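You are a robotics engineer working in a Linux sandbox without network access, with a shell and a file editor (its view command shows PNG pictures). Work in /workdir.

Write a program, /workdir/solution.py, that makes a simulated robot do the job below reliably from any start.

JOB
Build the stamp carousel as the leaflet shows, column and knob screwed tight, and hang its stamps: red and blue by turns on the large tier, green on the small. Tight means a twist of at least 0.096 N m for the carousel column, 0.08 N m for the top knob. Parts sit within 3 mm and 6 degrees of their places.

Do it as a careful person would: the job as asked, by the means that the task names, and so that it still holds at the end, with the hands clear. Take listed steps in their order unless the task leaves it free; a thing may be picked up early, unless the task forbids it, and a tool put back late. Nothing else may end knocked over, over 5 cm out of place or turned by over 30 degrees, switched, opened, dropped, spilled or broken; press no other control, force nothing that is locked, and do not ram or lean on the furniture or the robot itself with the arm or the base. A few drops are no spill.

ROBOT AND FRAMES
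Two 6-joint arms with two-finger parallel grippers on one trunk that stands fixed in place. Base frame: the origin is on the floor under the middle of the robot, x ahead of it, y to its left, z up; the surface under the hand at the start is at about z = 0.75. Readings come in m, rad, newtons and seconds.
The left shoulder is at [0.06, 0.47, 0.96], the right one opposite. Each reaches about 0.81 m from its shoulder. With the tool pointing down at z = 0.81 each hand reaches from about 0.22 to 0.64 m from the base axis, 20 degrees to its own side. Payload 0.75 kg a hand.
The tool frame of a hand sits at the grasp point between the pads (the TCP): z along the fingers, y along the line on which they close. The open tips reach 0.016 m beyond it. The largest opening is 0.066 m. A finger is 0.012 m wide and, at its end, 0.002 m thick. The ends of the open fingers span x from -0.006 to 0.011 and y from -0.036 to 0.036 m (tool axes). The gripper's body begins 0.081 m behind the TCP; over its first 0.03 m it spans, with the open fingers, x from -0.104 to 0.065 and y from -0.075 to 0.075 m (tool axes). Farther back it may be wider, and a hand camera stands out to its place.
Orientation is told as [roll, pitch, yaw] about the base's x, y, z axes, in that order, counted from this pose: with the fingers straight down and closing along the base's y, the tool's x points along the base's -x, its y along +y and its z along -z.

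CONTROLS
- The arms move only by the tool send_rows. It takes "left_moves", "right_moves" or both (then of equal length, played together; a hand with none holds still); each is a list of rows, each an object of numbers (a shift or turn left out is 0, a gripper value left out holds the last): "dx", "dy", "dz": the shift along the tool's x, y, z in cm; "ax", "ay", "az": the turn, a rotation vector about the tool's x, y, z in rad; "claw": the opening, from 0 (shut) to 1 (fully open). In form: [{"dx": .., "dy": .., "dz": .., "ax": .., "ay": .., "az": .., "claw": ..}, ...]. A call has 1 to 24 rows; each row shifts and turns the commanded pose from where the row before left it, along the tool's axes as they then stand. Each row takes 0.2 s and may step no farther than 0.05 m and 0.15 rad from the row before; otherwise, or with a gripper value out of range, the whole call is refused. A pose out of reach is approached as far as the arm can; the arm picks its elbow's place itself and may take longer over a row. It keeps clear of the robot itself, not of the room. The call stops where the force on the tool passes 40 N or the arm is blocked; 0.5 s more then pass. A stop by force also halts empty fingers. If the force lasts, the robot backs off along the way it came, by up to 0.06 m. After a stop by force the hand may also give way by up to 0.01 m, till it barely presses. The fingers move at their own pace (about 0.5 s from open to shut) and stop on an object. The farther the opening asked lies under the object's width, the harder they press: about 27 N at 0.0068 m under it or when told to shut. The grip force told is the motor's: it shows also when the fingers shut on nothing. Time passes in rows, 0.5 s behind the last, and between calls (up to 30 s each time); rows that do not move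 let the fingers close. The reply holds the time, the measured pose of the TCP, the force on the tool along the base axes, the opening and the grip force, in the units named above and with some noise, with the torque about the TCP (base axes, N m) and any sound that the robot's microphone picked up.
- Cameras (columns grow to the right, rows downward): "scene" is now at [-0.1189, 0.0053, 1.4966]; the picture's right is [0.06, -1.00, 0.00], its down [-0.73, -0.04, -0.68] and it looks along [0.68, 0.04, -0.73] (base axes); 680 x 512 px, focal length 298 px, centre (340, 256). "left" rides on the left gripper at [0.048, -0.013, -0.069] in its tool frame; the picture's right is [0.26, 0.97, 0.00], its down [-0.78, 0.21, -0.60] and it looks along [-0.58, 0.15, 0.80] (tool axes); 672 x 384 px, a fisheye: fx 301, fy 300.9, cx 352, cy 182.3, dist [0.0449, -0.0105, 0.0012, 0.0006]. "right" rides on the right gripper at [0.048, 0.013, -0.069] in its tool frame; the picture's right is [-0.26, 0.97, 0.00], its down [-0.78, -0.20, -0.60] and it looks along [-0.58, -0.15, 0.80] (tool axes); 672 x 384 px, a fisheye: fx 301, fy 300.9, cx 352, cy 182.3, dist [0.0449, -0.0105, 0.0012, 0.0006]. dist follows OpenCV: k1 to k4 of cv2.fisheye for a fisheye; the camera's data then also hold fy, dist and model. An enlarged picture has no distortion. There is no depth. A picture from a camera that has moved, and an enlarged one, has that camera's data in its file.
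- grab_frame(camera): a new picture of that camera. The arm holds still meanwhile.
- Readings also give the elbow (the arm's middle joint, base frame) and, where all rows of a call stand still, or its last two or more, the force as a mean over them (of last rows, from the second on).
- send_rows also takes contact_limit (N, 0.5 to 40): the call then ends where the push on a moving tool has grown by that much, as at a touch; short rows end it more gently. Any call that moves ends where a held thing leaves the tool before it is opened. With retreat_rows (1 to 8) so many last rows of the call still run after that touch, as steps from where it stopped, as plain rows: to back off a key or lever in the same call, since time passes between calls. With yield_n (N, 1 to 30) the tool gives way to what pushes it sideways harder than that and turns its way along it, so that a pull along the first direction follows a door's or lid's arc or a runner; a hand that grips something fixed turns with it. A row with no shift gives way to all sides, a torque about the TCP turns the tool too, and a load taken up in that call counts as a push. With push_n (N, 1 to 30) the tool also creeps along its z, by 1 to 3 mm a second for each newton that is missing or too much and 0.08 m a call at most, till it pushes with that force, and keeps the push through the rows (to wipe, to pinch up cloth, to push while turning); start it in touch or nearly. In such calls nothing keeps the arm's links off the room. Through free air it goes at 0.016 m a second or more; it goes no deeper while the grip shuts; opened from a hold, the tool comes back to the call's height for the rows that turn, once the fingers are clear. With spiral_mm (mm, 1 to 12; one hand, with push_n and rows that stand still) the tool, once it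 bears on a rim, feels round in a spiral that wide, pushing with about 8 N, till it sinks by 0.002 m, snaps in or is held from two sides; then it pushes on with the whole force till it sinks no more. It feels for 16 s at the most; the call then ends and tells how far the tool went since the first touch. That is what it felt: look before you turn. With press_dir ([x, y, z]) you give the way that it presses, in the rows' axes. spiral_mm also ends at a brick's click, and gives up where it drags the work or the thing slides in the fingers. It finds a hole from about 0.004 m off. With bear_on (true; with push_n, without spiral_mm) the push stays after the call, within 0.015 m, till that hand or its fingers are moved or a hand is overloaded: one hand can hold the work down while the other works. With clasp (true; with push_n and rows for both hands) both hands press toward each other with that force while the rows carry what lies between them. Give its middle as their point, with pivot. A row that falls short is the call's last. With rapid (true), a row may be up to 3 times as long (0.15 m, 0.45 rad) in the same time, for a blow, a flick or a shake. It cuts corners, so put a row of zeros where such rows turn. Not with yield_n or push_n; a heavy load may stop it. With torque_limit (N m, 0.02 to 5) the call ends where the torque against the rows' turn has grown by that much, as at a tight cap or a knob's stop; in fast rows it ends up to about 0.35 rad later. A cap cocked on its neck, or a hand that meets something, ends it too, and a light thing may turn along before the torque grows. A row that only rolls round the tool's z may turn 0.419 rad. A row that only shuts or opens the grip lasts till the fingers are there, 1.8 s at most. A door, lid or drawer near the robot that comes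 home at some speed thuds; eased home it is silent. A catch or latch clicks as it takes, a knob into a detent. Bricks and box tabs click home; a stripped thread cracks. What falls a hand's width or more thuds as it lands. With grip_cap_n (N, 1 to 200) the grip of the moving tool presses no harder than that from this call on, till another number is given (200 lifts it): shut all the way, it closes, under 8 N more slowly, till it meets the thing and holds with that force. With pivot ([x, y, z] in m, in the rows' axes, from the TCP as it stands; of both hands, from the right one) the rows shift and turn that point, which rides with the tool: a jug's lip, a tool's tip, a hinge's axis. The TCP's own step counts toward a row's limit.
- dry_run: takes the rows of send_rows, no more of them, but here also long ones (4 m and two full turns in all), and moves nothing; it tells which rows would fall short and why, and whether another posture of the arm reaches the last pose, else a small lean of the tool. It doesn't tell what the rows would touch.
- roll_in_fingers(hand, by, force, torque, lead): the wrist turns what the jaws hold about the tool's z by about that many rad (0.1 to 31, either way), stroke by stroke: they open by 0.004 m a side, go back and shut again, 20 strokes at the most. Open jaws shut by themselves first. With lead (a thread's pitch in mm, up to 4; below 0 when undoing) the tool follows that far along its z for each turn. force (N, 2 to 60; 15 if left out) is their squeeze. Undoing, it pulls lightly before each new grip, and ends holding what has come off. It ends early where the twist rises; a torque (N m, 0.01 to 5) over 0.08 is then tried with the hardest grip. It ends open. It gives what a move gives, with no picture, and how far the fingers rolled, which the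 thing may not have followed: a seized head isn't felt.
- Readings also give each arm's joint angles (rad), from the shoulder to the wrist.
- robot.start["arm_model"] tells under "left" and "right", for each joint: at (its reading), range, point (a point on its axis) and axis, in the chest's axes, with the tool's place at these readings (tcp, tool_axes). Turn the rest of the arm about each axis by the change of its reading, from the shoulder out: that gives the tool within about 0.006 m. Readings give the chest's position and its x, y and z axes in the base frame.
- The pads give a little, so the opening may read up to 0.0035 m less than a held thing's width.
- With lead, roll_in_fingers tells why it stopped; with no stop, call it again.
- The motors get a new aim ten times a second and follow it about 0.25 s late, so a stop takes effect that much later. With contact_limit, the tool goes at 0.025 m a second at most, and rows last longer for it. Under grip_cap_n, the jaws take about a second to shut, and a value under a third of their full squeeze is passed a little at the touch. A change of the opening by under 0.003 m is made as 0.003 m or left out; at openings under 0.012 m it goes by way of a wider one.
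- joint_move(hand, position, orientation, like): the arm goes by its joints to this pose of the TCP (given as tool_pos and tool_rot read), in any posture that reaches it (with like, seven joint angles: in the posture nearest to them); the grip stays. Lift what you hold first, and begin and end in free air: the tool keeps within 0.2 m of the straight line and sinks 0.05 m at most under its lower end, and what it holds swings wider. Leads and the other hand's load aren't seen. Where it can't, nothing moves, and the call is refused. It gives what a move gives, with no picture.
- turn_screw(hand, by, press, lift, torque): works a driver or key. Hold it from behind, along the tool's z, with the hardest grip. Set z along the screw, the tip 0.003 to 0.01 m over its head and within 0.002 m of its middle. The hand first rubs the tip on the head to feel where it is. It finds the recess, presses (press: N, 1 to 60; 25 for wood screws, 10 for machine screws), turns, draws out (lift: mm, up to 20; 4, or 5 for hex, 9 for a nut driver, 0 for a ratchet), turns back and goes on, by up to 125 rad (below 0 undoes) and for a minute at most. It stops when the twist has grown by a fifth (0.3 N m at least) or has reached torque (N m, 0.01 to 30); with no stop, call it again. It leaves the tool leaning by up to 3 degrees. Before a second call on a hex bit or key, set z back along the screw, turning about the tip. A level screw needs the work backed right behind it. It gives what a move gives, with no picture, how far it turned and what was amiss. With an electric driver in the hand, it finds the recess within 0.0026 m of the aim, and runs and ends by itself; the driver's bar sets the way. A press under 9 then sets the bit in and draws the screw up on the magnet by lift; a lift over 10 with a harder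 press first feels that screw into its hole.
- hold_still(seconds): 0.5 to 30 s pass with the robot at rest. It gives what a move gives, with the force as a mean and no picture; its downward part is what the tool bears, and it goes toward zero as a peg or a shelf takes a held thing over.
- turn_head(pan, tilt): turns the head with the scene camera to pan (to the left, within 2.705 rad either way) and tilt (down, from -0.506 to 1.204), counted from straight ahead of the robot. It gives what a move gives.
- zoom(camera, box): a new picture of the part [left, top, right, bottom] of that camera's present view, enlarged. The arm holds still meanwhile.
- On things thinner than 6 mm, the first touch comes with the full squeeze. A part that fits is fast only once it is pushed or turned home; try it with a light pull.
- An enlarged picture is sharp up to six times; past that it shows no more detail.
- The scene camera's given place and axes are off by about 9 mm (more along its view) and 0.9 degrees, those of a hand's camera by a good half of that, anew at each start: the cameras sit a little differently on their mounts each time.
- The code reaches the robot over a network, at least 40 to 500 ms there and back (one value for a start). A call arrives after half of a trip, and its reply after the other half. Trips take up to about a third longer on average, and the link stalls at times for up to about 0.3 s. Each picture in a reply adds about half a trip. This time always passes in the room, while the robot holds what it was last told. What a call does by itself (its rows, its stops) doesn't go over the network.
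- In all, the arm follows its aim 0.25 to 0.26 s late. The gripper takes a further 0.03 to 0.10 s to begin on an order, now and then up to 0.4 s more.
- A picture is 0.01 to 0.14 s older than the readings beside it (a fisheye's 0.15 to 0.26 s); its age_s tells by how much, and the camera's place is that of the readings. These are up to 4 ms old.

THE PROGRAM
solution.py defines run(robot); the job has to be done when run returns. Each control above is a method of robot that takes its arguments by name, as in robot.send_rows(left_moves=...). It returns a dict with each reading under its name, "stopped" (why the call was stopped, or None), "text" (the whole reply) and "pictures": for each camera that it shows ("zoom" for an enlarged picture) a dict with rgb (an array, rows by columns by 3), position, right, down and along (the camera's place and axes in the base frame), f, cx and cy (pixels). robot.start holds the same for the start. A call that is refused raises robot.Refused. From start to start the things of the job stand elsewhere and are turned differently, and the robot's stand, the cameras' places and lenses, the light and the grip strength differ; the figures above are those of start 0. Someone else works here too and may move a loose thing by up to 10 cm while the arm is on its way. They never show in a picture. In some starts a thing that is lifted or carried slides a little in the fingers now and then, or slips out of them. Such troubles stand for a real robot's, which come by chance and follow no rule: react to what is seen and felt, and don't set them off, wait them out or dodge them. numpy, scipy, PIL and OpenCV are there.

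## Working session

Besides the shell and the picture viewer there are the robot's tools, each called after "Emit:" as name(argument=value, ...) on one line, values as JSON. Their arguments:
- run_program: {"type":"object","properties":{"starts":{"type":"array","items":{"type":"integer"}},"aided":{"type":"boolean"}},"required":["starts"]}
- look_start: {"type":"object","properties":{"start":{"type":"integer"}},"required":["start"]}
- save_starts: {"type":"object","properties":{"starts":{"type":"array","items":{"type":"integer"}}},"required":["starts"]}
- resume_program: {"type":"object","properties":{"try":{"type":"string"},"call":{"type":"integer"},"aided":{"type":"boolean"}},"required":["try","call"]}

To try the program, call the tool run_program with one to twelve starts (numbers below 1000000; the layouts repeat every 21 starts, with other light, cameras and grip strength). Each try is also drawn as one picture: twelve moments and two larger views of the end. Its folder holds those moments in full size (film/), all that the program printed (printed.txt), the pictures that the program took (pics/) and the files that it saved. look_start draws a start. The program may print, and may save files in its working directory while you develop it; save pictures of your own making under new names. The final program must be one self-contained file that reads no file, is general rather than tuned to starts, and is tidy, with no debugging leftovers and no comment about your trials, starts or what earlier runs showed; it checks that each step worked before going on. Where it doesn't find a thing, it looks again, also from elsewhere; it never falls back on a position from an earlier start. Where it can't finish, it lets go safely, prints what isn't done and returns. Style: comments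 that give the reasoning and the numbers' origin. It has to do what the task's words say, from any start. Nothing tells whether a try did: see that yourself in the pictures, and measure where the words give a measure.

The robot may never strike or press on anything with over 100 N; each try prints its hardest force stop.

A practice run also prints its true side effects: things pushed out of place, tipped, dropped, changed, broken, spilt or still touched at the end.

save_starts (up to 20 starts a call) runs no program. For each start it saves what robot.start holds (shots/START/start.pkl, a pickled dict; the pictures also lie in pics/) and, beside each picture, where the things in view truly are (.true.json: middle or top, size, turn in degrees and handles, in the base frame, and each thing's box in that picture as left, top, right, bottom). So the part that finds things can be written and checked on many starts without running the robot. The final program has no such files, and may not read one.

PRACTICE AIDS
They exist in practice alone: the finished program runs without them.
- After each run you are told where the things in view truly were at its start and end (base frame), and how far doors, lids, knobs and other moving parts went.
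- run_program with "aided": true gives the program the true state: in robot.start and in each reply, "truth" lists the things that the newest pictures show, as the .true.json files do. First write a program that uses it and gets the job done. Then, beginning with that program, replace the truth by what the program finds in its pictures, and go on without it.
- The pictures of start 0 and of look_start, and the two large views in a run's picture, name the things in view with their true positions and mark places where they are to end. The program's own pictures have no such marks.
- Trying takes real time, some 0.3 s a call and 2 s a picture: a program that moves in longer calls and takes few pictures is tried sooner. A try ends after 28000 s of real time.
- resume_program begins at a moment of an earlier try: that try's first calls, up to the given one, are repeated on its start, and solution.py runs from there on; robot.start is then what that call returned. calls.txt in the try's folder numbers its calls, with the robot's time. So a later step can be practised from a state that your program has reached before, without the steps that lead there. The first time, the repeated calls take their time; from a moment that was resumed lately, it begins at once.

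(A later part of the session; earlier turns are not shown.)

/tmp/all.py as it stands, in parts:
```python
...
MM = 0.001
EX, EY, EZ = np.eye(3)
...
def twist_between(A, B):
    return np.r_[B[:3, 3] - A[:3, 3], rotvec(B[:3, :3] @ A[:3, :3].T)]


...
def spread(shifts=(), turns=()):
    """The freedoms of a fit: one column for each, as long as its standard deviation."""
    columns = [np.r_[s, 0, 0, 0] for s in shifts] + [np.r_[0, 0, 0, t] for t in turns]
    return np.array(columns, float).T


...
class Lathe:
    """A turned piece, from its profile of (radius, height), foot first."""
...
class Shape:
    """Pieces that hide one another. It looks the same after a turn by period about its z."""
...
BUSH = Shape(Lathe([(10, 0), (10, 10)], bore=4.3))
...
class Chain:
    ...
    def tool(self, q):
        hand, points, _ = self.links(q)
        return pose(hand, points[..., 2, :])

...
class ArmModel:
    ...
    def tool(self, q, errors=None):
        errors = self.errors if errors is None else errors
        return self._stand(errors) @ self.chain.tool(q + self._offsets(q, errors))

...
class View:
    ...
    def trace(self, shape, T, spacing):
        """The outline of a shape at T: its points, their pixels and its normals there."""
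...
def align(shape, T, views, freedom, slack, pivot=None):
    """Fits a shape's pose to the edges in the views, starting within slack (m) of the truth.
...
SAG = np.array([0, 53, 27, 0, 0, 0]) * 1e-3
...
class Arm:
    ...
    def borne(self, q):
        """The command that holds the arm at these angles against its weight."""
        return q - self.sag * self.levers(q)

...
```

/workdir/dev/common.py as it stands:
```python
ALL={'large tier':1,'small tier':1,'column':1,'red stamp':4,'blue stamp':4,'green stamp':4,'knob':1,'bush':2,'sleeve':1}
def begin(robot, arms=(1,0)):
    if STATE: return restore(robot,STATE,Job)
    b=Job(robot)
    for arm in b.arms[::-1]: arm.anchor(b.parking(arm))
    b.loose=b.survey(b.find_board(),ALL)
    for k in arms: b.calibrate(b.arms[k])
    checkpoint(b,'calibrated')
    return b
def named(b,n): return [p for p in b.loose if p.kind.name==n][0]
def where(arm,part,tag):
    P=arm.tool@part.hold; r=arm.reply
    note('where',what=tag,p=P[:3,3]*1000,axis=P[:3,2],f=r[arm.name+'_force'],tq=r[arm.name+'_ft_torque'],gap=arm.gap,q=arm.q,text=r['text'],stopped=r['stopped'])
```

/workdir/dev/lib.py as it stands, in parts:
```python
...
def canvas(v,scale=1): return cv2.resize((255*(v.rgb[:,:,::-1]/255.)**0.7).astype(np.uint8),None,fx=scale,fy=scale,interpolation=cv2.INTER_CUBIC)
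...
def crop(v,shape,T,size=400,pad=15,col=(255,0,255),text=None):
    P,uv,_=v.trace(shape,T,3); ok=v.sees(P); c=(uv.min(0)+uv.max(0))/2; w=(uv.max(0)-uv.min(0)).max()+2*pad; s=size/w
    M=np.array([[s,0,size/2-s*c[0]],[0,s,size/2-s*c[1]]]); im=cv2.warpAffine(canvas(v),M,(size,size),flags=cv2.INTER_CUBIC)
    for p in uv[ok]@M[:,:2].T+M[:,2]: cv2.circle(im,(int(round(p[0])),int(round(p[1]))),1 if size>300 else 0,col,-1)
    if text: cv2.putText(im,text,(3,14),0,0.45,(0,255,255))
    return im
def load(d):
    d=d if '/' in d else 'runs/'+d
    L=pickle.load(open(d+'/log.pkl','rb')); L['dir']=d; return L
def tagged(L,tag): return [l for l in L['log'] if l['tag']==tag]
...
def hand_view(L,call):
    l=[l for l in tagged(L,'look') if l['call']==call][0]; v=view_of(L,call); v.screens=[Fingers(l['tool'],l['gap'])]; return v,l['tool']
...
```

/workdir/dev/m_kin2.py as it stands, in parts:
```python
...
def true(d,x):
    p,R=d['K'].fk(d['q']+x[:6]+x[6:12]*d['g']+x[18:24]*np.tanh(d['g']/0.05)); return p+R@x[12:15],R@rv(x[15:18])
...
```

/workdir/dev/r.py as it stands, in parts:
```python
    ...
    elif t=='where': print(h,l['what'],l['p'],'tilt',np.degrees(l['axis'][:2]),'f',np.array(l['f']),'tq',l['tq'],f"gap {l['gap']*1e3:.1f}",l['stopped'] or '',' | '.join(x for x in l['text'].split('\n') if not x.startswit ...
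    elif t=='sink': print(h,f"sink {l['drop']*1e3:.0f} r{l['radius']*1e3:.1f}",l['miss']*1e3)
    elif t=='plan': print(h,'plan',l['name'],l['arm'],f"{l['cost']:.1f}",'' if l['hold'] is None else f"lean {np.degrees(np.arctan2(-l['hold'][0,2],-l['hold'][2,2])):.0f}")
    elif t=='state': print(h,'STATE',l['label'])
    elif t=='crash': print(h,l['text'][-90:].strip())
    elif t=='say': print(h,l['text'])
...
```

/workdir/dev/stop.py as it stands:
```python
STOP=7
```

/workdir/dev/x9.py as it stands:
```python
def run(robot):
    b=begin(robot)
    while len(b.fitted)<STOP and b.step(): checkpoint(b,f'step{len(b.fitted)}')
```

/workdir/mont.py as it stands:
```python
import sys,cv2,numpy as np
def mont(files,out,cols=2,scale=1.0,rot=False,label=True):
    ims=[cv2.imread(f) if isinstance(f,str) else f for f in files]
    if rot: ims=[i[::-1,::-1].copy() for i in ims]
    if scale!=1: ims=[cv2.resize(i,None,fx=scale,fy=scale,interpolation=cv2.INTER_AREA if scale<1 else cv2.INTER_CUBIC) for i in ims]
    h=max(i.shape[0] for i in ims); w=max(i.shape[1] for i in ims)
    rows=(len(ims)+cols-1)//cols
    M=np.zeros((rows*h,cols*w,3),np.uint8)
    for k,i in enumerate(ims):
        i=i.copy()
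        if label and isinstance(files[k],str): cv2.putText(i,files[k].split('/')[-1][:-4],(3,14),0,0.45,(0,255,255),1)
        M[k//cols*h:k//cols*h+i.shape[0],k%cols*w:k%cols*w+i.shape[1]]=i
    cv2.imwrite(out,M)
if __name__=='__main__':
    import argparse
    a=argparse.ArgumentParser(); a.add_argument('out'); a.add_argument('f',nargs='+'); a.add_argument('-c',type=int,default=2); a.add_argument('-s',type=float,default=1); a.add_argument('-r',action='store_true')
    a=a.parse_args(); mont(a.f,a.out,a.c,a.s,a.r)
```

Emit:
run_program(starts=[1,5,7])

```text
start 1: the program ran to its end; ended at 402 s after 185 calls; force stops 0; side effects: rack bush is still touched; picture: runs/015_start1/film.png
truly, at the start (base frame, m): brass bush middle [0.337, 0.168, 0.767], turned -90.0 degrees; brass bush middle [0.39, 0.165, 0.767], turned -90.0 degrees; spacer sleeve middle [0.547, 0.418, 0.775], turned 84.0 degrees; large tier middle [0.401, 0.3, 0.771], turned -68.0 degrees; small tier middle [0.511, 0.188, 0.77], turned -45.0 degrees; red round stamp middle [0.409, -0.15, 0.795], turned -90.0 degrees; blue round stamp middle [0.351, -0.076, 0.795], turned -81.0 degrees; red round stamp middle [0.521, -0.197, 0.795], turned 49.0 degrees; blue round stamp middle [0.402, -0.308, 0.783], turned -98.0 degrees; red round stamp middle [0.333, -0.317, 0.783], turned -62.0 degrees; blue round stamp middle [0.452, -0.176, 0.795], turned 162.0 degrees; red round stamp middle [0.361, -0.149, 0.795], turned 147.0 degrees; blue round stamp middle [0.409, -0.208, 0.795], turned -90.0 degrees; green round stamp middle [0.492, -0.129, 0.795], turned -105.0 degrees; green round stamp middle [0.343, -0.208, 0.795], turned -90.0 degrees; green round stamp middle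 [0.502, -0.313, 0.783], turned -136.0 degrees
truly, at the end (base frame, m): brass bush middle [0.337, 0.168, 0.767], turned -90.0 degrees; brass bush middle [0.423, 0.058, 0.941], turned -53.0 degrees; spacer sleeve middle [0.547, 0.418, 0.775], turned 84.0 degrees; large tier middle [0.401, 0.3, 0.771], turned -68.0 degrees; small tier middle [0.511, 0.188, 0.77], turned -45.0 degrees; red round stamp middle [0.409, -0.15, 0.795], turned -90.0 degrees; blue round stamp middle [0.351, -0.076, 0.795], turned -81.0 degrees; red round stamp middle [0.521, -0.197, 0.795], turned 49.0 degrees; blue round stamp middle [0.402, -0.308, 0.783], turned -98.0 degrees; red round stamp middle [0.333, -0.317, 0.783], turned -62.0 degrees; blue round stamp middle [0.452, -0.176, 0.795], turned 162.0 degrees; red round stamp middle [0.361, -0.149, 0.795], turned 147.0 degrees; blue round stamp middle [0.409, -0.208, 0.795], turned -90.0 degrees; green round stamp middle [0.492, -0.129, 0.795], turned -105.0 degrees; green round stamp middle [0.343, -0.208, 0.795], turned -90.0 degrees; green round stamp middle [0.502, -0.313, 0.783], turned -136.0 degrees
Traceback (most recent call last):
  File "solution.py", line 1952, in run
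    try: main(proxy)
         ~~~~^^^^^^^
  File "solution.py", line 2005, in run
    while len(b.fitted)<STOP and b.step(): checkpoint(b,f'step{len(b.fitted)}')
                                 ~~~~~~^^
  File "solution.py", line 1912, in step
    self.thread(kind, seat)
    ~~~~~~~~~~~^^^^^^^^^^^^
  File "solution.py", line 1658, in thread
    self.sink(arm, top, over[2, 3] - SHOULDER + 8 * MM)
    ~~~~~~~~~^^^^^^^^^^^^^^^^^^^^^^^^^^^^^^^^^^^^^^^^^^
  File "solution.py", line 1640, in sink
    raise Trouble("the part doesn't go on")
<run_path>.Trouble: the part doesn't go on

start 5: the program ran to its end; ended at 594 s after 269 calls; force stops 0; side effects: rack large is still touched; picture: runs/015_start5/film.png
truly, at the start (base frame, m): brass bush middle [0.316, 0.105, 0.767], turned 109.0 degrees; brass bush middle [0.39, 0.115, 0.767], turned -90.0 degrees; spacer sleeve middle [0.54, 0.25, 0.787], turned -90.0 degrees; large tier middle [0.401, 0.25, 0.771], turned -68.0 degrees; small tier middle [0.511, 0.138, 0.77], turned -45.0 degrees; red round stamp middle [0.409, -0.2, 0.795], turned -90.0 degrees; blue round stamp middle [0.343, -0.142, 0.795], turned -90.0 degrees; red round stamp middle [0.523, -0.247, 0.795], turned 141.0 degrees; blue round stamp middle [0.36, -0.37, 0.783], turned -51.0 degrees; red round stamp middle [0.311, -0.4, 0.783], turned 164.0 degrees; blue round stamp middle [0.475, -0.2, 0.795], turned -90.0 degrees; red round stamp middle [0.343, -0.2, 0.795], turned -90.0 degrees; blue round stamp middle [0.387, -0.287, 0.795], turned 135.0 degrees; green round stamp middle [0.475, -0.142, 0.795], turned -90.0 degrees; green round stamp middle [0.324, -0.26, 0.795], turned -85.0 degrees; green round stamp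 middle [0.524, -0.387, 0.783], turned -13.0 degrees
truly, at the end (base frame, m): brass bush middle [0.316, 0.105, 0.767], turned 109.0 degrees; brass bush middle [0.426, 0.004, 0.827], turned -23.0 degrees; spacer sleeve middle [0.54, 0.25, 0.787], turned -90.0 degrees; large tier middle [0.433, 0.002, 0.946], turned 30.0 degrees; small tier middle [0.511, 0.138, 0.77], turned -45.0 degrees; red round stamp middle [0.409, -0.2, 0.795], turned -90.0 degrees; blue round stamp middle [0.343, -0.142, 0.795], turned -90.0 degrees; red round stamp middle [0.523, -0.247, 0.795], turned 141.0 degrees; blue round stamp middle [0.36, -0.37, 0.783], turned -51.0 degrees; red round stamp middle [0.311, -0.4, 0.783], turned 164.0 degrees; blue round stamp middle [0.475, -0.2, 0.795], turned -90.0 degrees; red round stamp middle [0.343, -0.2, 0.795], turned -90.0 degrees; blue round stamp middle [0.387, -0.287, 0.795], turned 135.0 degrees; green round stamp middle [0.475, -0.142, 0.795], turned -90.0 degrees; green round stamp middle [0.324, -0.26, 0.795], turned -85.0 degrees; green round stamp middle [0.524, -0.387, 0.783], turned -13.0 degrees
Traceback (most recent call last):
  File "solution.py", line 1952, in run
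    try: main(proxy)
         ~~~~^^^^^^^
  File "solution.py", line 2005, in run
    while len(b.fitted)<STOP and b.step(): checkpoint(b,f'step{len(b.fitted)}')
                                 ~~~~~~^^
  File "solution.py", line 1912, in step
    self.thread(kind, seat)
    ~~~~~~~~~~~^^^^^^^^^^^^
  File "solution.py", line 1658, in thread
    self.sink(arm, top, over[2, 3] - SHOULDER + 8 * MM)
    ~~~~~~~~~^^^^^^^^^^^^^^^^^^^^^^^^^^^^^^^^^^^^^^^^^^
  File "solution.py", line 1640, in sink
    raise Trouble("the part doesn't go on")
<run_path>.Trouble: the part doesn't go on

start 7: the program ran to its end; ended at 640 s after 249 calls; force stops 0; side effects: rack large is still touched; picture: runs/015_start7/film.png
truly, at the start (base frame, m): brass bush middle [0.458, 0.115, 0.767], turned 137.0 degrees; brass bush middle [0.29, 0.215, 0.767], turned -90.0 degrees; spacer sleeve middle [0.453, 0.457, 0.775], turned -2.0 degrees; large tier middle [0.301, 0.35, 0.771], turned -68.0 degrees; small tier middle [0.411, 0.238, 0.77], turned -45.0 degrees; red round stamp middle [0.329, -0.11, 0.795], turned 142.0 degrees; blue round stamp middle [0.243, -0.042, 0.795], turned -90.0 degrees; red round stamp middle [0.393, -0.149, 0.795], turned -3.0 degrees; blue round stamp middle [0.275, -0.293, 0.783], turned -130.0 degrees; red round stamp middle [0.243, -0.216, 0.795], turned -90.0 degrees; blue round stamp middle [0.405, -0.096, 0.795], turned -44.0 degrees; red round stamp middle [0.243, -0.1, 0.795], turned -90.0 degrees; blue round stamp middle [0.309, -0.158, 0.795], turned -90.0 degrees; green round stamp middle [0.375, -0.042, 0.795], turned -90.0 degrees; green round stamp middle [0.212, -0.143, 0.795], turned -16.0 degrees; green round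 stamp middle [0.395, -0.274, 0.783], turned 97.0 degrees
truly, at the end (base frame, m): brass bush middle [0.234, 0.209, 0.767], turned 33.0 degrees; brass bush middle [0.328, 0.1, 0.827], turned -140.0 degrees; spacer sleeve middle [0.453, 0.457, 0.775], turned -2.0 degrees; large tier middle [0.338, 0.103, 0.945], turned -121.0 degrees; small tier middle [0.411, 0.238, 0.77], turned -45.0 degrees; red round stamp middle [0.329, -0.11, 0.795], turned 142.0 degrees; blue round stamp middle [0.243, -0.042, 0.795], turned -90.0 degrees; red round stamp middle [0.393, -0.149, 0.795], turned -3.0 degrees; blue round stamp middle [0.275, -0.293, 0.783], turned -130.0 degrees; red round stamp middle [0.243, -0.216, 0.795], turned -90.0 degrees; blue round stamp middle [0.405, -0.096, 0.795], turned -44.0 degrees; red round stamp middle [0.243, -0.1, 0.795], turned -90.0 degrees; blue round stamp middle [0.309, -0.158, 0.795], turned -90.0 degrees; green round stamp middle [0.375, -0.042, 0.795], turned -90.0 degrees; green round stamp middle [0.212, -0.143, 0.795], turned -16.0 degrees; green round stamp middle [0.395, -0.274, 0.783], turned 97.0 degrees
Traceback (most recent call last):
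  File "solution.py", line 1952, in run
    try: main(proxy)
         ~~~~^^^^^^^
  File "solution.py", line 2005, in run
    while len(b.fitted)<STOP and b.step(): checkpoint(b,f'step{len(b.fitted)}')
                                 ~~~~~~^^
  File "solution.py", line 1912, in step
    self.thread(kind, seat)
    ~~~~~~~~~~~^^^^^^^^^^^^
  File "solution.py", line 1658, in thread
    self.sink(arm, top, over[2, 3] - SHOULDER + 8 * MM)
    ~~~~~~~~~^^^^^^^^^^^^^^^^^^^^^^^^^^^^^^^^^^^^^^^^^^
  File "solution.py", line 1640, in sink
    raise Trouble("the part doesn't go on")
<run_path>.Trouble: the part doesn't go on
```

```bash
cd /workdir && python3 - <<'E'
import re
s=open('dev/r.py').read()
s=s.replace("    elif t=='state'","    elif t=='sink': print(h,f\"sink {l['drop']*1e3:.0f} r{l['radius']*1e3:.1f}\",l['miss']*1e3)\n    elif t=='plan': print(h,'plan',l['name'],l['arm'],f\"{l['cost']:.1f}\",'' if l['hold'] is None else f\"lean {np.degrees(np.arctan2(-l['hold'][0,2],-l['hold'][2,2])):.0f}\")\n    elif t=='state'")
s=s.replace("l['text'][-300:]","l['text'][-90:].strip()")
open('dev/r.py','w').write(s)
E
python3 dev/r.py 015_start1
```

```text
c50 t124 STATE calibrated
c50 t124 plan column left 1.8 lean -0
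c52 t128 resting column 0.80 1.00 grip [110.5 311.9  75. ] d [ 0.1 -0.6 -0. ] rot [ 0.   0.  -0.5]
c54 t134 gripped column gap 7.2 miss [ 1.  -0.   0.4]
c56 t136 held column 0.87 0.71 grip [1.  0.4 9.6] d [ 0.5  0.4 -1. ] rot [ 0.2 -0.1 -1.4]
c58 t142 held column 0.79 0.72 grip [1.  0.3 8.6] d [ 0.  -0.1 -1. ] rot [0.1 0.3 1.3]
c58 t142 stack 0.70 0.52 [-0.4 -0.1  0.4]
c60 t146 held column 0.78 0.71 grip [0.8 0.3 9.9] d [-0.2  0.1  1.3] rot [-0.   0.   0.3]
c60 t146 stack 0.69 0.49 [-0.5 -0.3  0.4]
c66 t156 on tip [ 0.6 -0.6 31.2] tilt [-0.1  0.1] f [ 0.7 -1.9  0. ] tq [0.07, -0.09, 0.03] gap 7.2  
c68 t164 first stroke [-0.5  0.2 30.9] tilt [ 0.  -0.1] f [ 1.  -0.6 -8.1] tq [0.05, -0.04, 0.04] gap 7.2  
c69 t165 pulled [-3.3  3.1 32.2] tilt [ 0.6 -0.7] f [-3.7  4.6 -9.9] tq [-0.01, -0.08, 0.0] gap 7.2  
c77 t183 stroke 3.1 torque 0.06 gap 7.2 miss [ 2.1 -1.1  1.7]
c89 t207 stroke 6.3 torque 0.0 gap 7.2 miss [ 2.1 -1.   0.7]
c97 t226 stroke 9.4 torque 0.05 gap 7.2 miss [ 2.3 -0.5  1.5]
c109 t249 stroke 12.6 torque 0.06 gap 7.2 miss [ 2.6 -0.8  0.6]
c116 t266 stroke 15.7 torque 0.05 gap 7.2 miss [ 1.9 -0.9  2.2]
c123 t284 stroke 18.8 torque 0.03 gap 7.2 miss [ 1.5 -0.3  1.2]
c136 t309 stroke 22.0 torque 0.05 gap 7.2 miss [ 2.3 -0.3 -0.9]
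c149 t334 stroke 25.1 torque 0.05 gap 7.2 miss [ 4.4 -0.9 -2.5]
c152 t338 STATE step1
c152 t338 plan bush left 2.2 lean 20
c154 t341 resting bush 0.80 1.00 grip [-40.3 113.2   7.4] d [-0.3 -2.  -0.1] rot [0. 0. 0.]
c162 t353 gripped bush gap 17.8 miss [ 3.1 -0.6 -2.8]
c164 t355 held bush 0.80 0.78 grip [ 4.8  0.5 15.4] d [1.  0.5 0.8] rot [-0.3  3.2  0.1]
c166 t360 held bush 0.83 0.78 grip [ 4.8  0.7 16.3] d [-0.   0.2  0.9] rot [ 0.1 -4.2 -0. ]
c166 t360 stack 0.83 0.29 [-4.1  1.8  0.3]
c168 t362 held bush 0.86 0.78 grip [ 4.5  0.9 17.1] d [-0.4  0.2  0.7] rot [ 0.1 -0.6 -0. ]
c168 t362 stack 0.82 0.35 [-4.4  2.2  0.3]
c176 t375 sink 3 r1.0 [ 3.3 -4.   2.9]
c177 t376 sink 7 r1.0 [ 3.1 -3.8  1.3]
c178 t378 sink 10 r1.0 [ 3.1 -4.1 -1.1]
c179 t379 sink 14 r1.0 [ 3.  -3.8 -3.7]
c180 t382 sink 14 r1.5 [ 1.8 -2.4 -3.9]
c181 t386 sink 14 r2.0 [ 1.6 -2.4 -3.9]
c182 t390 sink 14 r2.5 [ 1.  -2.  -4.1]
c183 t396 sink 14 r3.0 [ 2.4 -3.6 -4. ]
c185 t402 sink 14 r0.0 [ 0.3 -3.9 -4. ]
c185 t402 nk
    raise Trouble("the part doesn't go on")
<run_path>.Trouble: the part doesn't go on
```

View /tmp/a.png

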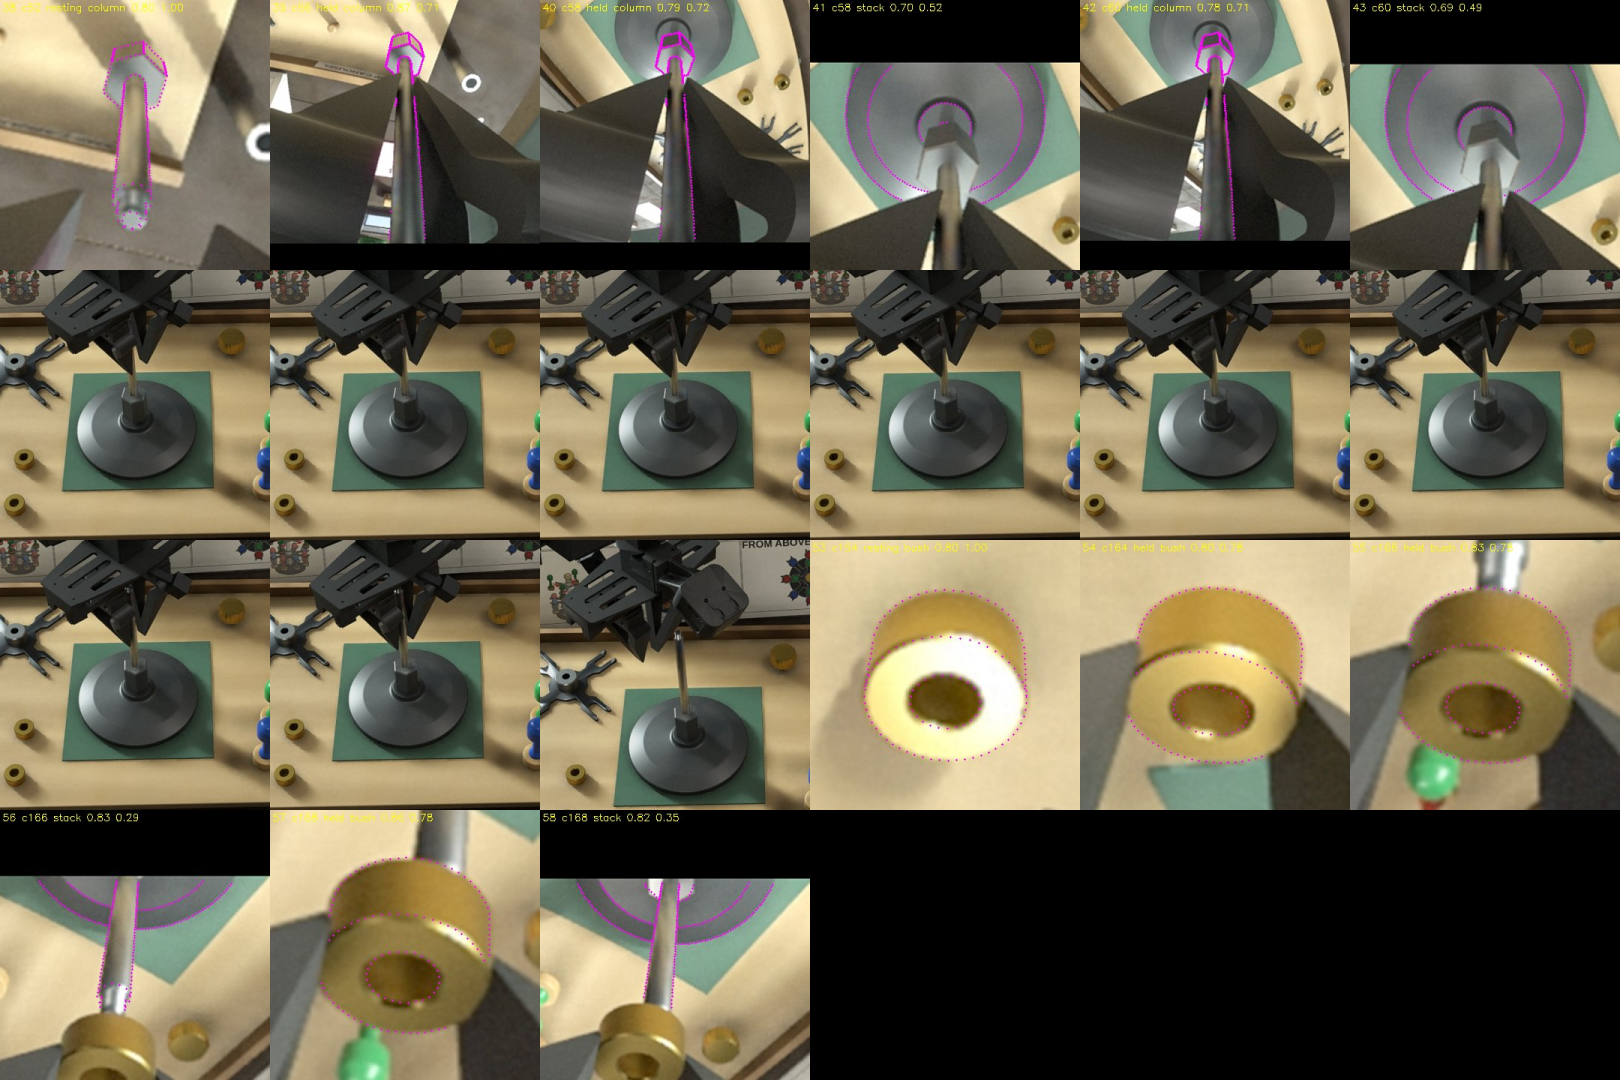

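```bash
cd /workdir && cat > /tmp/t.py <<'E'
exec(open('/workdir/dev/lib.py').read())
np.set_printoptions(precision=0,suppress=True,linewidth=220)
class R: pass
for run in sys.argv[1:]:
    L=load(run); r=R(); r.start=L['start']; a=Arm(r,'left'); print(run)
    calls={l['call']:l for l in tagged(L,'call')}; last=-100; rows=0
    for l in tagged(L,'sent'):
        if l['arm']!='left': continue
        rows+=len(calls[l['call']]['kw']['left_moves'])
        kw=calls[l['call']]['kw']['left_moves']
        if l['call']-last<9 or len(kw)>=24 or len(kw)<4: continue
        last=l['call']; a.sag=SAG
        res=l['aim']-a.borne(l['q'])
        print(l['call'],rows,'joint',res*1e3,'pose',twist_between(a.chain.tool(a.borne(l['q'])),a.chain.tool(l['aim']))*1e3,'sag',l['sag'][1:3]*1e3,'roll %.1f'%l['q'][5])
E
python3 /tmp/t.py 015_start1 015_start7; python3 - <<'E'
exec(open('/workdir/dev/lib.py').read())
L=load('015_start1'); c=tagged(L,'call')
print(set(x for l in c for x in l['reply']['text'].split('\n') if not x.startswith(('t:','left_','right_','chest','head pan','left joints','right joints'))))
print([round(l['real']) for l in c[::30]])
E
```

```text
015_start1
30 28 joint [  2. -13.  10.  -4.   2.  -2.] pose [-2.  3.  3. -3.  3.  4.] sag [53. 27.] roll 1.2
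39 103 joint [ 0. -7.  5. -1.  2.  2.] pose [-2.  0.  1. -0.  1. -2.] sag [58. 24.] roll -0.0
51 217 joint [  1.  11. -20.  -1.  12.   3.] pose [ 2.  0.  0.  0.  4. -1.] sag [59. 20.] roll -0.2
61 267 joint [-0. -2.  4. -0. -9. -0.] pose [ 1. -1.  0. -6. -5. -0.] sag [54. 29.] roll -1.6
70 326 joint [  1.  -1.   4.  -1. -18.   1.] pose [  2.  -2.  -1. -12.  -8.  -0.] sag [55. 21.] roll 1.5
80 425 joint [  1. -13.  21.   1. -11.  -6.] pose [-1.  2.  1. -1. -2.  7.] sag [55. 21.] roll -1.6
89 478 joint [  1. -15.  15.   2. -14.   1.] pose [  1.   0.   4.  -9. -10.  -0.] sag [56.  4.] roll 1.5
100 581 joint [ -0. -21.  31.   1. -13.  -3.] pose [-2.  3.  2. -2. -3.  3.] sag [57.  3.] roll -1.6
109 634 joint [  2. -22.  30.   2. -22.   8.] pose [  0.   2.   3.  -8. -10.  -7.] sag [ 62. -18.] roll 1.5
119 733 joint [ -1. -25.  38.  -0. -17.  -6.] pose [-3.  2.  3. -3. -2.  4.] sag [ 62. -18.] roll -1.6
128 807 joint [ -2. -14.  43.   2. -24.  -4.] pose [-3.  3. -5.  4.  2.  1.] sag [ 65. -27.] roll -1.6
139 889 joint [ -0. -33.  59.   0. -33.  -7.] pose [-3.  4.  1. -6. -5.  6.] sag [ 76. -63.] roll -1.6
149 946 joint [  5. -28.  54.   0. -28.   8.] pose [-1.  6. -1. -1. -1. -4.] sag [  90. -107.] roll 1.5
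158 984 joint [ -0.  -4.  26.  -4. -19.   7.] pose [-4.  4. -4.  4.  0.  2.] sag [  82. -103.] roll 1.8
167 1026 joint [ -2. -15.  37.   1. -23.  -2.] pose [-3.  2. -4. -0. -1.  3.] sag [  79. -104.] roll 0.6
176 1062 joint [ -1. -16.  44.  -1. -26.   7.] pose [-4.  4. -5.  3.  0. -4.] sag [  84. -109.] roll 0.6
185 1175 joint [ -7.  -7.  49.   5. -23.  -4.] pose [ -7.   3. -12.  17.  11.  -0.] sag [  84. -109.] roll 0.6
015_start7
32 44 joint [25.  1.  1. -8. 10. 22.] pose [ 0.  2.  0. -5. -2.  1.] sag [54. 26.] roll 1.3
41 125 joint [ 5. -1. -0.  1.  1.  1.] pose [ 2.  1.  1.  0. -1.  4.] sag [53. 25.] roll -1.8
50 205 joint [ 3.  2.  1.  1. -4.  3.] pose [ 1.  1. -1.  0. -1.  0.] sag [47. 29.] roll -0.1
59 262 joint [ 3. -5. -3.  0.  5.  5.] pose [ 1.  1.  3. -1. -2. -2.] sag [49. 28.] roll -1.4
68 317 joint [ 1. -2. -4.  0.  7.  0.] pose [0. 0. 2. 1. 0. 0.] sag [51. 30.] roll 1.7
80 403 joint [ 1. -8.  6. -4. -1.  9.] pose [-1.  1.  2. -3.  2. -7.] sag [49. 34.] roll 1.7
89 477 joint [ 0. -5.  3. -5.  2. 10.] pose [-1.  0.  1. -2.  4. -7.] sag [49. 35.] roll 1.7
98 551 joint [ 0. -5.  5. -4. -1.  7.] pose [-1.  0.  1. -3.  2. -5.] sag [48. 34.] roll 1.7
107 608 joint [ 3.  2.  0.  1. -4.  5.] pose [ 2.  0. -1. -1. -2. -3.] sag [46. 33.] roll -1.5
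116 682 joint [ 3.  3. -2. -4.  4.  2.] pose [ 0.  1. -1.  2.  5.  2.] sag [47. 32.] roll -1.4
125 756 joint [ 6.  4. -0. -1. -1.  5.] pose [ 2.  1. -2.  2.  2.  1.] sag [46. 32.] roll -1.5
136 838 joint [ 6. -1.  9. -4. -7.  5.] pose [ 1.  2. -2. -1.  3.  2.] sag [45. 31.] roll -1.5
146 895 joint [ 2. -3.  4. -4. -3. 10.] pose [-0.  1.  0. -3.  2. -6.] sag [44. 28.] roll 1.7
155 952 joint [ 4.  6.  2.  1. -7.  2.] pose [ 2.  1. -3.  2.  0.  2.] sag [40. 27.] roll -1.4
164 1032 joint [ 6.  9. -1.  4. -5.  1.] pose [ 2.  1. -3.  3.  1.  0.] sag [40. 27.] roll -2.3
174 1073 joint [ 5. 11. -3.  6. -7.  2.] pose [ 2.  0. -3.  2. -1. -3.] sag [31. 30.] roll -2.3
183 1108 joint [  6.   3.  10.   3. -12.   3.] pose [ 2.  2. -4.  4.  0. -2.] sag [35. 21.] roll -1.5
192 1144 joint [ 4.  9.  2.  1. -5.  2.] pose [ 2.  1. -4.  7.  2. -0.] sag [38. 14.] roll -1.5
201 1220 joint [ 5. 12. -8. -2. -5.  7.] pose [ 3.  0. -4.  0.  1. -2.] sag [36. 18.] roll 2.4
215 1309 joint [ 7. 11. -4. -2.  3. 12.] pose [ 1.  1. -3.  0.  4. -3.] sag [32. 24.] roll -0.8
224 1359 joint [ 6. 11. -1. 10. -5. -6.] pose [ 2.  2. -3.  4. -0.  0.] sag [26. 27.] roll -2.5
234 1404 joint [ 4.  7. -2.  5. -7.  1.] pose [ 3. -1. -2.  2. -4. -2.] sag [25. 29.] roll -1.6
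243 1440 joint [  2.  12.   7.   2. -15.  -3.] pose [ 1. -1. -8.  5.  3. -4.] sag [28. 29.] roll -1.6
{'taken', '6.40 times; it has an f, cx and cy of its own', '4.50 times; it has an f, cx and cy of its own', '4.88 times; it has an f, cx and cy of its own', '5.21 times; it has an f, cx and cy of its own'}
[2, 107, 206, 350, 506, 660, 770]
```

```bash
cd /workdir && python3 dev/r.py 015_start5 | cut -c1-150 | grep -v "^c[0-9]* t[0-9]* stroke" | tail -n +8; python3 dev/r.py 015_start7 130 | cut -c1-150 | grep -v "^c[0-9]* t[0-9]* stroke"
```

```text
c58 t143 held column 0.84 0.90 grip [ 0.8  0.5 12.7] d [ 0.  -0.  -0.4] rot [ 0.   0.1 -0. ]
c58 t143 stack 0.75 0.37 [ 0.8 -0.7  0.4]
c65 t155 on tip [ 1.9  0.9 31.1] tilt [ 0.1 -0.1] f [ 1.5 -3.2  1.4] tq [0.05, 0.1, 0.03] gap 7.2  
c66 t160 first stroke [ 1.4 -0.7 30.8] tilt [-0.  -0.1] f [-4.7  5.1 -0.7] tq [-0.01, -0.14, 0.05] gap 7.2  
c67 t162 pulled [-0.3  3.7 31. ] tilt [ 0.3 -1.1] f [-6.9  6.7 -9.5] tq [-0.18, -0.12, 0.06] gap 7.2  
c178 t389 STATE step1
c178 t389 plan bush left 2.2 lean 20
c180 t393 resting bush 0.87 1.00 grip [-39.9 113.7   7.4] d [ 0.4 -1.3 -0.1] rot [0. 0. 0.]
c188 t405 gripped bush gap 17.8 miss [ 2.4 -2.4  0.3]
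c190 t407 held bush 0.87 0.68 grip [ 0.3  0.5 13.5] d [0.  0.5 0.9] rot [ 0.1  1.6 -0.1]
c192 t410 held bush 0.88 0.70 grip [-0.8  0.8 16.3] d [-1.1  0.3  2.8] rot [ 0.2 -2.5 -0.1]
c192 t410 stack 0.79 0.28 [-2.6  2.   0.3]
c194 t413 held bush 0.89 0.70 grip [-0.8  0.8 16.3] d [-0.   0.1  0. ] rot [ 0.1 -0.3 -0. ]
c194 t413 stack 0.75 0.39 [-1.7  0.8  0.2]
c202 t424 sink 3 r1.0 [ 0.7 -4.2  3.3]
c203 t426 sink 7 r1.0 [ 0.8 -1.8  0.7]
c204 t427 sink 10 r1.0 [ 1.  -1.8 -0.8]
c205 t428 sink 14 r1.0 [ 0.4 -1.4 -4.1]
c206 t431 sink 14 r1.5 [ 0.1 -1.4 -4.5]
c207 t435 sink 14 r2.0 [-0.2 -1.3 -4.4]
c208 t440 sink 14 r2.5 [ 0.1 -2.7 -4.3]
c209 t445 sink 14 r3.0 [-1.8 -1.4  1.4]
c210 t446 sink 17 r1.0 [-1.8 -1.6 -1.9]
c211 t448 sink 21 r1.0 [-2.4 -1.1 -3. ]
c212 t451 sink 21 r1.5 [-1.7 -2.1 -3.4]
c213 t454 sink 21 r2.0 [-2.1 -1.8 -3.2]
c214 t459 sink 21 r2.5 [-2.3 -1.7 -3.1]
c215 t464 sink 21 r3.0 [-3.  -1.5 -2.3]
c216 t468 lowered [ 1.1  2.1 67.1] tilt [0.  0.2] f [ 2.7 -3.3 -1.3] tq [0.0, 0.01, 0.0] gap 17.5  
c219 t472 stack 0.58 0.74 [-3.2  3.2  0.1]
c219 t472 resting bush 0.62 0.75 grip [-3.1  3.3 67.9] d [0.2 0.1 0.2] rot [0. 0. 0.]
c220 t472 STATE step2
c220 t472 pushed aside knob with x
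c225 t491 resting knob 0.83 1.00 grip [ 125.  -107.6   16. ] d [-0.4 -0.6  0. ] rot [0. 0. 0.]
c227 t495 gripped knob gap 28.8 miss [ 0.7  0.7 -0.3]
c229 t497 held knob 0.71 0.98 grip [ 1.5 -0.1 10.4] d [-0.6 -0.1 -1.1] rot [-0.2 -1.3 -0.1]
c232 t507 held knob 0.81 0.97 grip [ 1.5  0.  10.5] d [0.  0.1 0. ] rot [-0.2 -0.4 -0.1]
c235 t512 plan large tier left 1.8 lean 30
c239 t523 resting large tier 0.75 0.64 grip [-29.3 248.5  12.1] d [-0.6 -1.7  0.1] rot [0.  0.  0.1]
c246 t535 gripped large tier gap 23.5 miss [ 0.4 -0.2 -0.4]
c248 t537 held large tier 0.69 0.59 grip [3.7 0.3 9.7] d [ 2.   0.3 -1.6] rot [0.2 0.2 0.1]
c251 t553 held large tier 0.68 0.59 grip [3.9 0.3 9.5] d [ 0.2  0.  -0.2] rot [-0.   0.1  0. ]
c251 t553 stack 0.57 0.04 [1.4 3.3 0.2]
c253 t556 held large tier 0.69 0.59 grip [3.8 0.3 9.6] d [-0.   0.   0.1] rot [ 0.1 -0.1  0. ]
c253 t556 stack 0.61 0.05 [3.2 2.4 0.2]
c261 t568 sink 3 r1.0 [ 0.5 -2.3  1. ]
c262 t570 sink 7 r1.0 [ 0.4 -2.4 -1.3]
c263 t571 sink 10 r1.0 [-0.8 -1.2 -4.7]
c264 t574 sink 10 r1.5 [-0.7 -1.2 -4.7]
c265 t578 sink 10 r2.0 [-1.5 -0.3 -4.5]
c266 t582 sink 10 r2.5 [-0.9 -1.  -4.5]
c267 t588 sink 10 r3.0 [-1.  -0.3 -4.4]
c269 t594 sink 10 r0.0 [-0.9 -0.8 -4.5]
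c269 t594 nk
    raise Trouble("the part doesn't go on")
<run_path>.Trouble: the part doesn't go on
c162 t424 STATE step1
c162 t424 plan bush left 2.4 lean 20
c165 t438 resting bush 0.78 1.00 grip [-40.5 115.9   7.4] d [-0.5  0.8 -0.1] rot [0. 0. 0.]
c173 t453 gripped bush gap 17.8 miss [ 3.4 -0.1 -0.4]
c175 t455 held bush 0.54 0.74 grip [3.  0.5 9.6] d [ 2.4  0.5 -3.6] rot [ 0.2  5.1 -0.1]
c177 t460 held bush 0.67 0.71 grip [ 2.3  0.8 11.9] d [-0.7  0.2  2.2] rot [ 0.3 -4.1 -0.2]
c177 t460 stack 0.73 0.33 [-1.6 -0.2  0.1]
c179 t463 held bush 0.60 0.76 grip [ 2.7  1.  11.3] d [ 0.4  0.3 -0.5] rot [-0.1  1.   0.1]
c179 t463 stack 0.71 0.33 [-1.5 -0.3 -0.1]
c187 t478 sink 3 r1.0 [ 3.6 -0.7  0.1]
c188 t480 sink 7 r1.0 [ 2.9 -0.9 -0.4]
c189 t482 sink 10 r1.0 [ 2.5 -1.1 -0. ]
c190 t484 sink 14 r1.0 [ 2.2 -0.1  0.2]
c191 t485 sink 17 r1.0 [ 1.8 -0.1  0.2]
c192 t487 sink 20 r1.0 [ 2.2 -0.4 -0.9]
c193 t491 lowered [-3.7  0.2 62.5] tilt [ 0.2 -0.3] f [ 2.  -0.6 -0.6] tq [-0.08, -0.14, -0.01] gap 17.8  
c196 t495 stack 0.57 0.77 [-1.3  0.9 -0.4]
c196 t495 resting bush 0.61 0.76 grip [-1.1  0.8 67.4] d [ 0.2 -0.2  0.3] rot [0. 0. 0.]
c197 t495 STATE step2
c197 t495 pushed aside bush with x
c200 t518 resting bush 0.74 1.00 grip [128.2  14.6   7.4] d [ 0.2 -0.1 -0.1] rot [0. 0. 0.]
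c208 t533 gripped bush gap 17.8 miss [ 3.3 -1.1  0.4]
c210 t536 held bush 0.62 0.87 grip [5.5 0.4 6.3] d [ 0.9  0.4 -6.2] rot [-0.  -5.5 -0. ]
c214 t553 held bush 0.85 0.85 grip [ 2.2  1.5 13.6] d [-3.3  1.   7.3] rot [ 0.2 -3.8  0.1]
c217 t559 plan large tier left 2.0 lean 30
c219 t565 resting large tier 0.75 0.69 grip [-29.6 250.7  11.8] d [-0.8  0.4 -0.2] rot [ 0.   0.  -0.2]
c227 t582 gripped large tier gap 23.8 miss [ 2.3  0.1 -1. ]
c229 t584 held large tier 0.67 0.60 grip [ 2.   1.4 11.5] d [ 0.9  1.4 -0.9] rot [-0.4  0.3 -0.1]
c231 t591 held large tier 0.66 0.60 grip [ 1.8  1.4 11.9] d [-0.2  0.   0.5] rot [-0.3 -0.2 -0. ]
c231 t591 stack 0.67 0.09 [ 3.4  2.  -0.4]
c233 t595 held large tier 0.67 0.60 grip [ 1.9  1.4 11.8] d [ 0.1 -0.1 -0.2] rot [0. 0. 0.]
c233 t595 stack 0.56 0.10 [ 8.5  4.5 -0.4]
c241 t611 sink 3 r1.0 [ 2.1 -0.3  1.9]
c242 t612 sink 7 r1.0 [ 2.1 -0.4 -1.4]
c243 t614 sink 10 r1.0 [ 0.8 -0.3 -3.9]
c244 t618 sink 10 r1.5 [ 0.6  0.1 -3.9]
c245 t622 sink 10 r2.0 [ 0.2  0.5 -3.8]
c246 t627 sink 10 r2.5 [-0.2  0.9 -3.8]
c247 t632 sink 10 r3.0 [-0.2  0.9 -3.8]
c249 t640 sink 10 r0.0 [-0.4  1.4 -3.8]
c249 t640 nk
    raise Trouble("the part doesn't go on")
<run_path>.Trouble: the part doesn't go on
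```

View /tmp/a.png

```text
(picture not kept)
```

```bash
cd /workdir
python3 - <<'E'
import json
d=json.load(open('/workdir/shots/3/pics/000_scene.true.json'))
seen=set()
for k,v in d.items():
    if isinstance(v,list):
        for x in v:
            if x['name'] not in seen: seen.add(x['name']); print(x['name'],x.get('size'),x['foot_top_z'],x['tilt'])
E
cat > /tmp/t.py <<'E'
exec(open('/workdir/dev/lib.py').read())
from scipy.optimize import minimize
V=[]
for run in ('015_start1','015_start5','015_start7'):
    L=load(run)
    for l in tagged(L,'resting'):
        if l['name']=='bush' and l['now'][2,3]<.02: V.append((hand_view(L,l['call'])[0],l['now']))
FR=spread([2*MM*EX,2*MM*EY,.2*MM*EZ])
ims=[]
for r in (9,9.25,9.5,9.75,10):
  for c in (0,.6):
    for bore in (4,4.3):
        S=Shape(Lathe([(r,0),(r,10)] if not c else [(r-c,0),(r,c),(r,10-c),(r-c,10)],bore=bore,smooth=(1,2) if c else ()))
        F=[align(S,T,[v],FR,1.5*MM) for v,T in V]; print(r,c,bore,np.array([f.score for f in F]),np.mean([f.score for f in F]).round(3))
for v,T in V: ims.append(crop(v,BUSH,T,400,8,text=''))
for v,T in V: ims.append(crop(v,Shape(Lathe([(10,0),(10,10)])),T,400,8,col=(128,128,128))*0+cv2.warpAffine(canvas(v),*(lambda uv:(lambda c,s:(np.array([[s,0,200-s*c[0]],[0,s,200-s*c[1]]]),(400,400)))((uv.min(0)+uv.max(0))/2,400/((uv.max(0)-uv.min(0)).max()+16)))(v.trace(BUSH,T,3)[1]),flags=cv2.INTER_CUBIC))
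mont(ims[4:],'/tmp/a.png',4,1)
E
python3 /tmp/t.py
```

```text
brass bush [0.02, 0.02, 0.01] [0.762, 0.772] 0
spacer sleeve [0.016, 0.016, 0.05] [0.747, 0.768] 90
large tier [0.174, 0.174, 0.019] [0.762, 0.781] 0
small tier [0.122, 0.122, 0.017] [0.762, 0.779] 0
red round stamp [0.026, 0.026, 0.066] [0.762, 0.827] 0
blue round stamp [0.026, 0.026, 0.066] [0.762, 0.827] 0
green round stamp [0.026, 0.026, 0.066] [0.762, 0.827] 0
9 0 4 [0.54 0.52 0.58 0.65] 0.573
9 0 4.3 [0.54 0.52 0.6  0.66] 0.58
9 0.6 4 [0.39 0.37 0.42 0.46] 0.411
9 0.6 4.3 [0.42 0.26 0.4  0.47] 0.387
9.25 0 4 [0.63 0.63 0.75 0.77] 0.696
9.25 0 4.3 [0.66 0.67 0.77 0.75] 0.712
9.25 0.6 4 [0.43 0.37 0.48 0.57] 0.462
9.25 0.6 4.3 [0.42 0.34 0.48 0.55] 0.45
9.5 0 4 [0.8  0.83 0.87 0.86] 0.841
9.5 0 4.3 [0.85 0.87 0.88 0.83] 0.859
9.5 0.6 4 [0.5  0.5  0.56 0.67] 0.558
9.5 0.6 4.3 [0.51 0.51 0.59 0.65] 0.566
9.75 0 4 [0.84 0.9  0.87 0.87] 0.869
9.75 0 4.3 [0.89 0.92 0.9  0.84] 0.887
9.75 0.6 4 [0.62 0.62 0.72 0.78] 0.686
9.75 0.6 4.3 [0.67 0.67 0.75 0.77] 0.715
10 0 4 [0.7  0.82 0.73 0.78] 0.757
10 0 4.3 [0.76 0.87 0.78 0.75] 0.79
10 0.6 4 [0.79 0.82 0.82 0.79] 0.806
10 0.6 4.3 [0.84 0.85 0.85 0.75] 0.823
```

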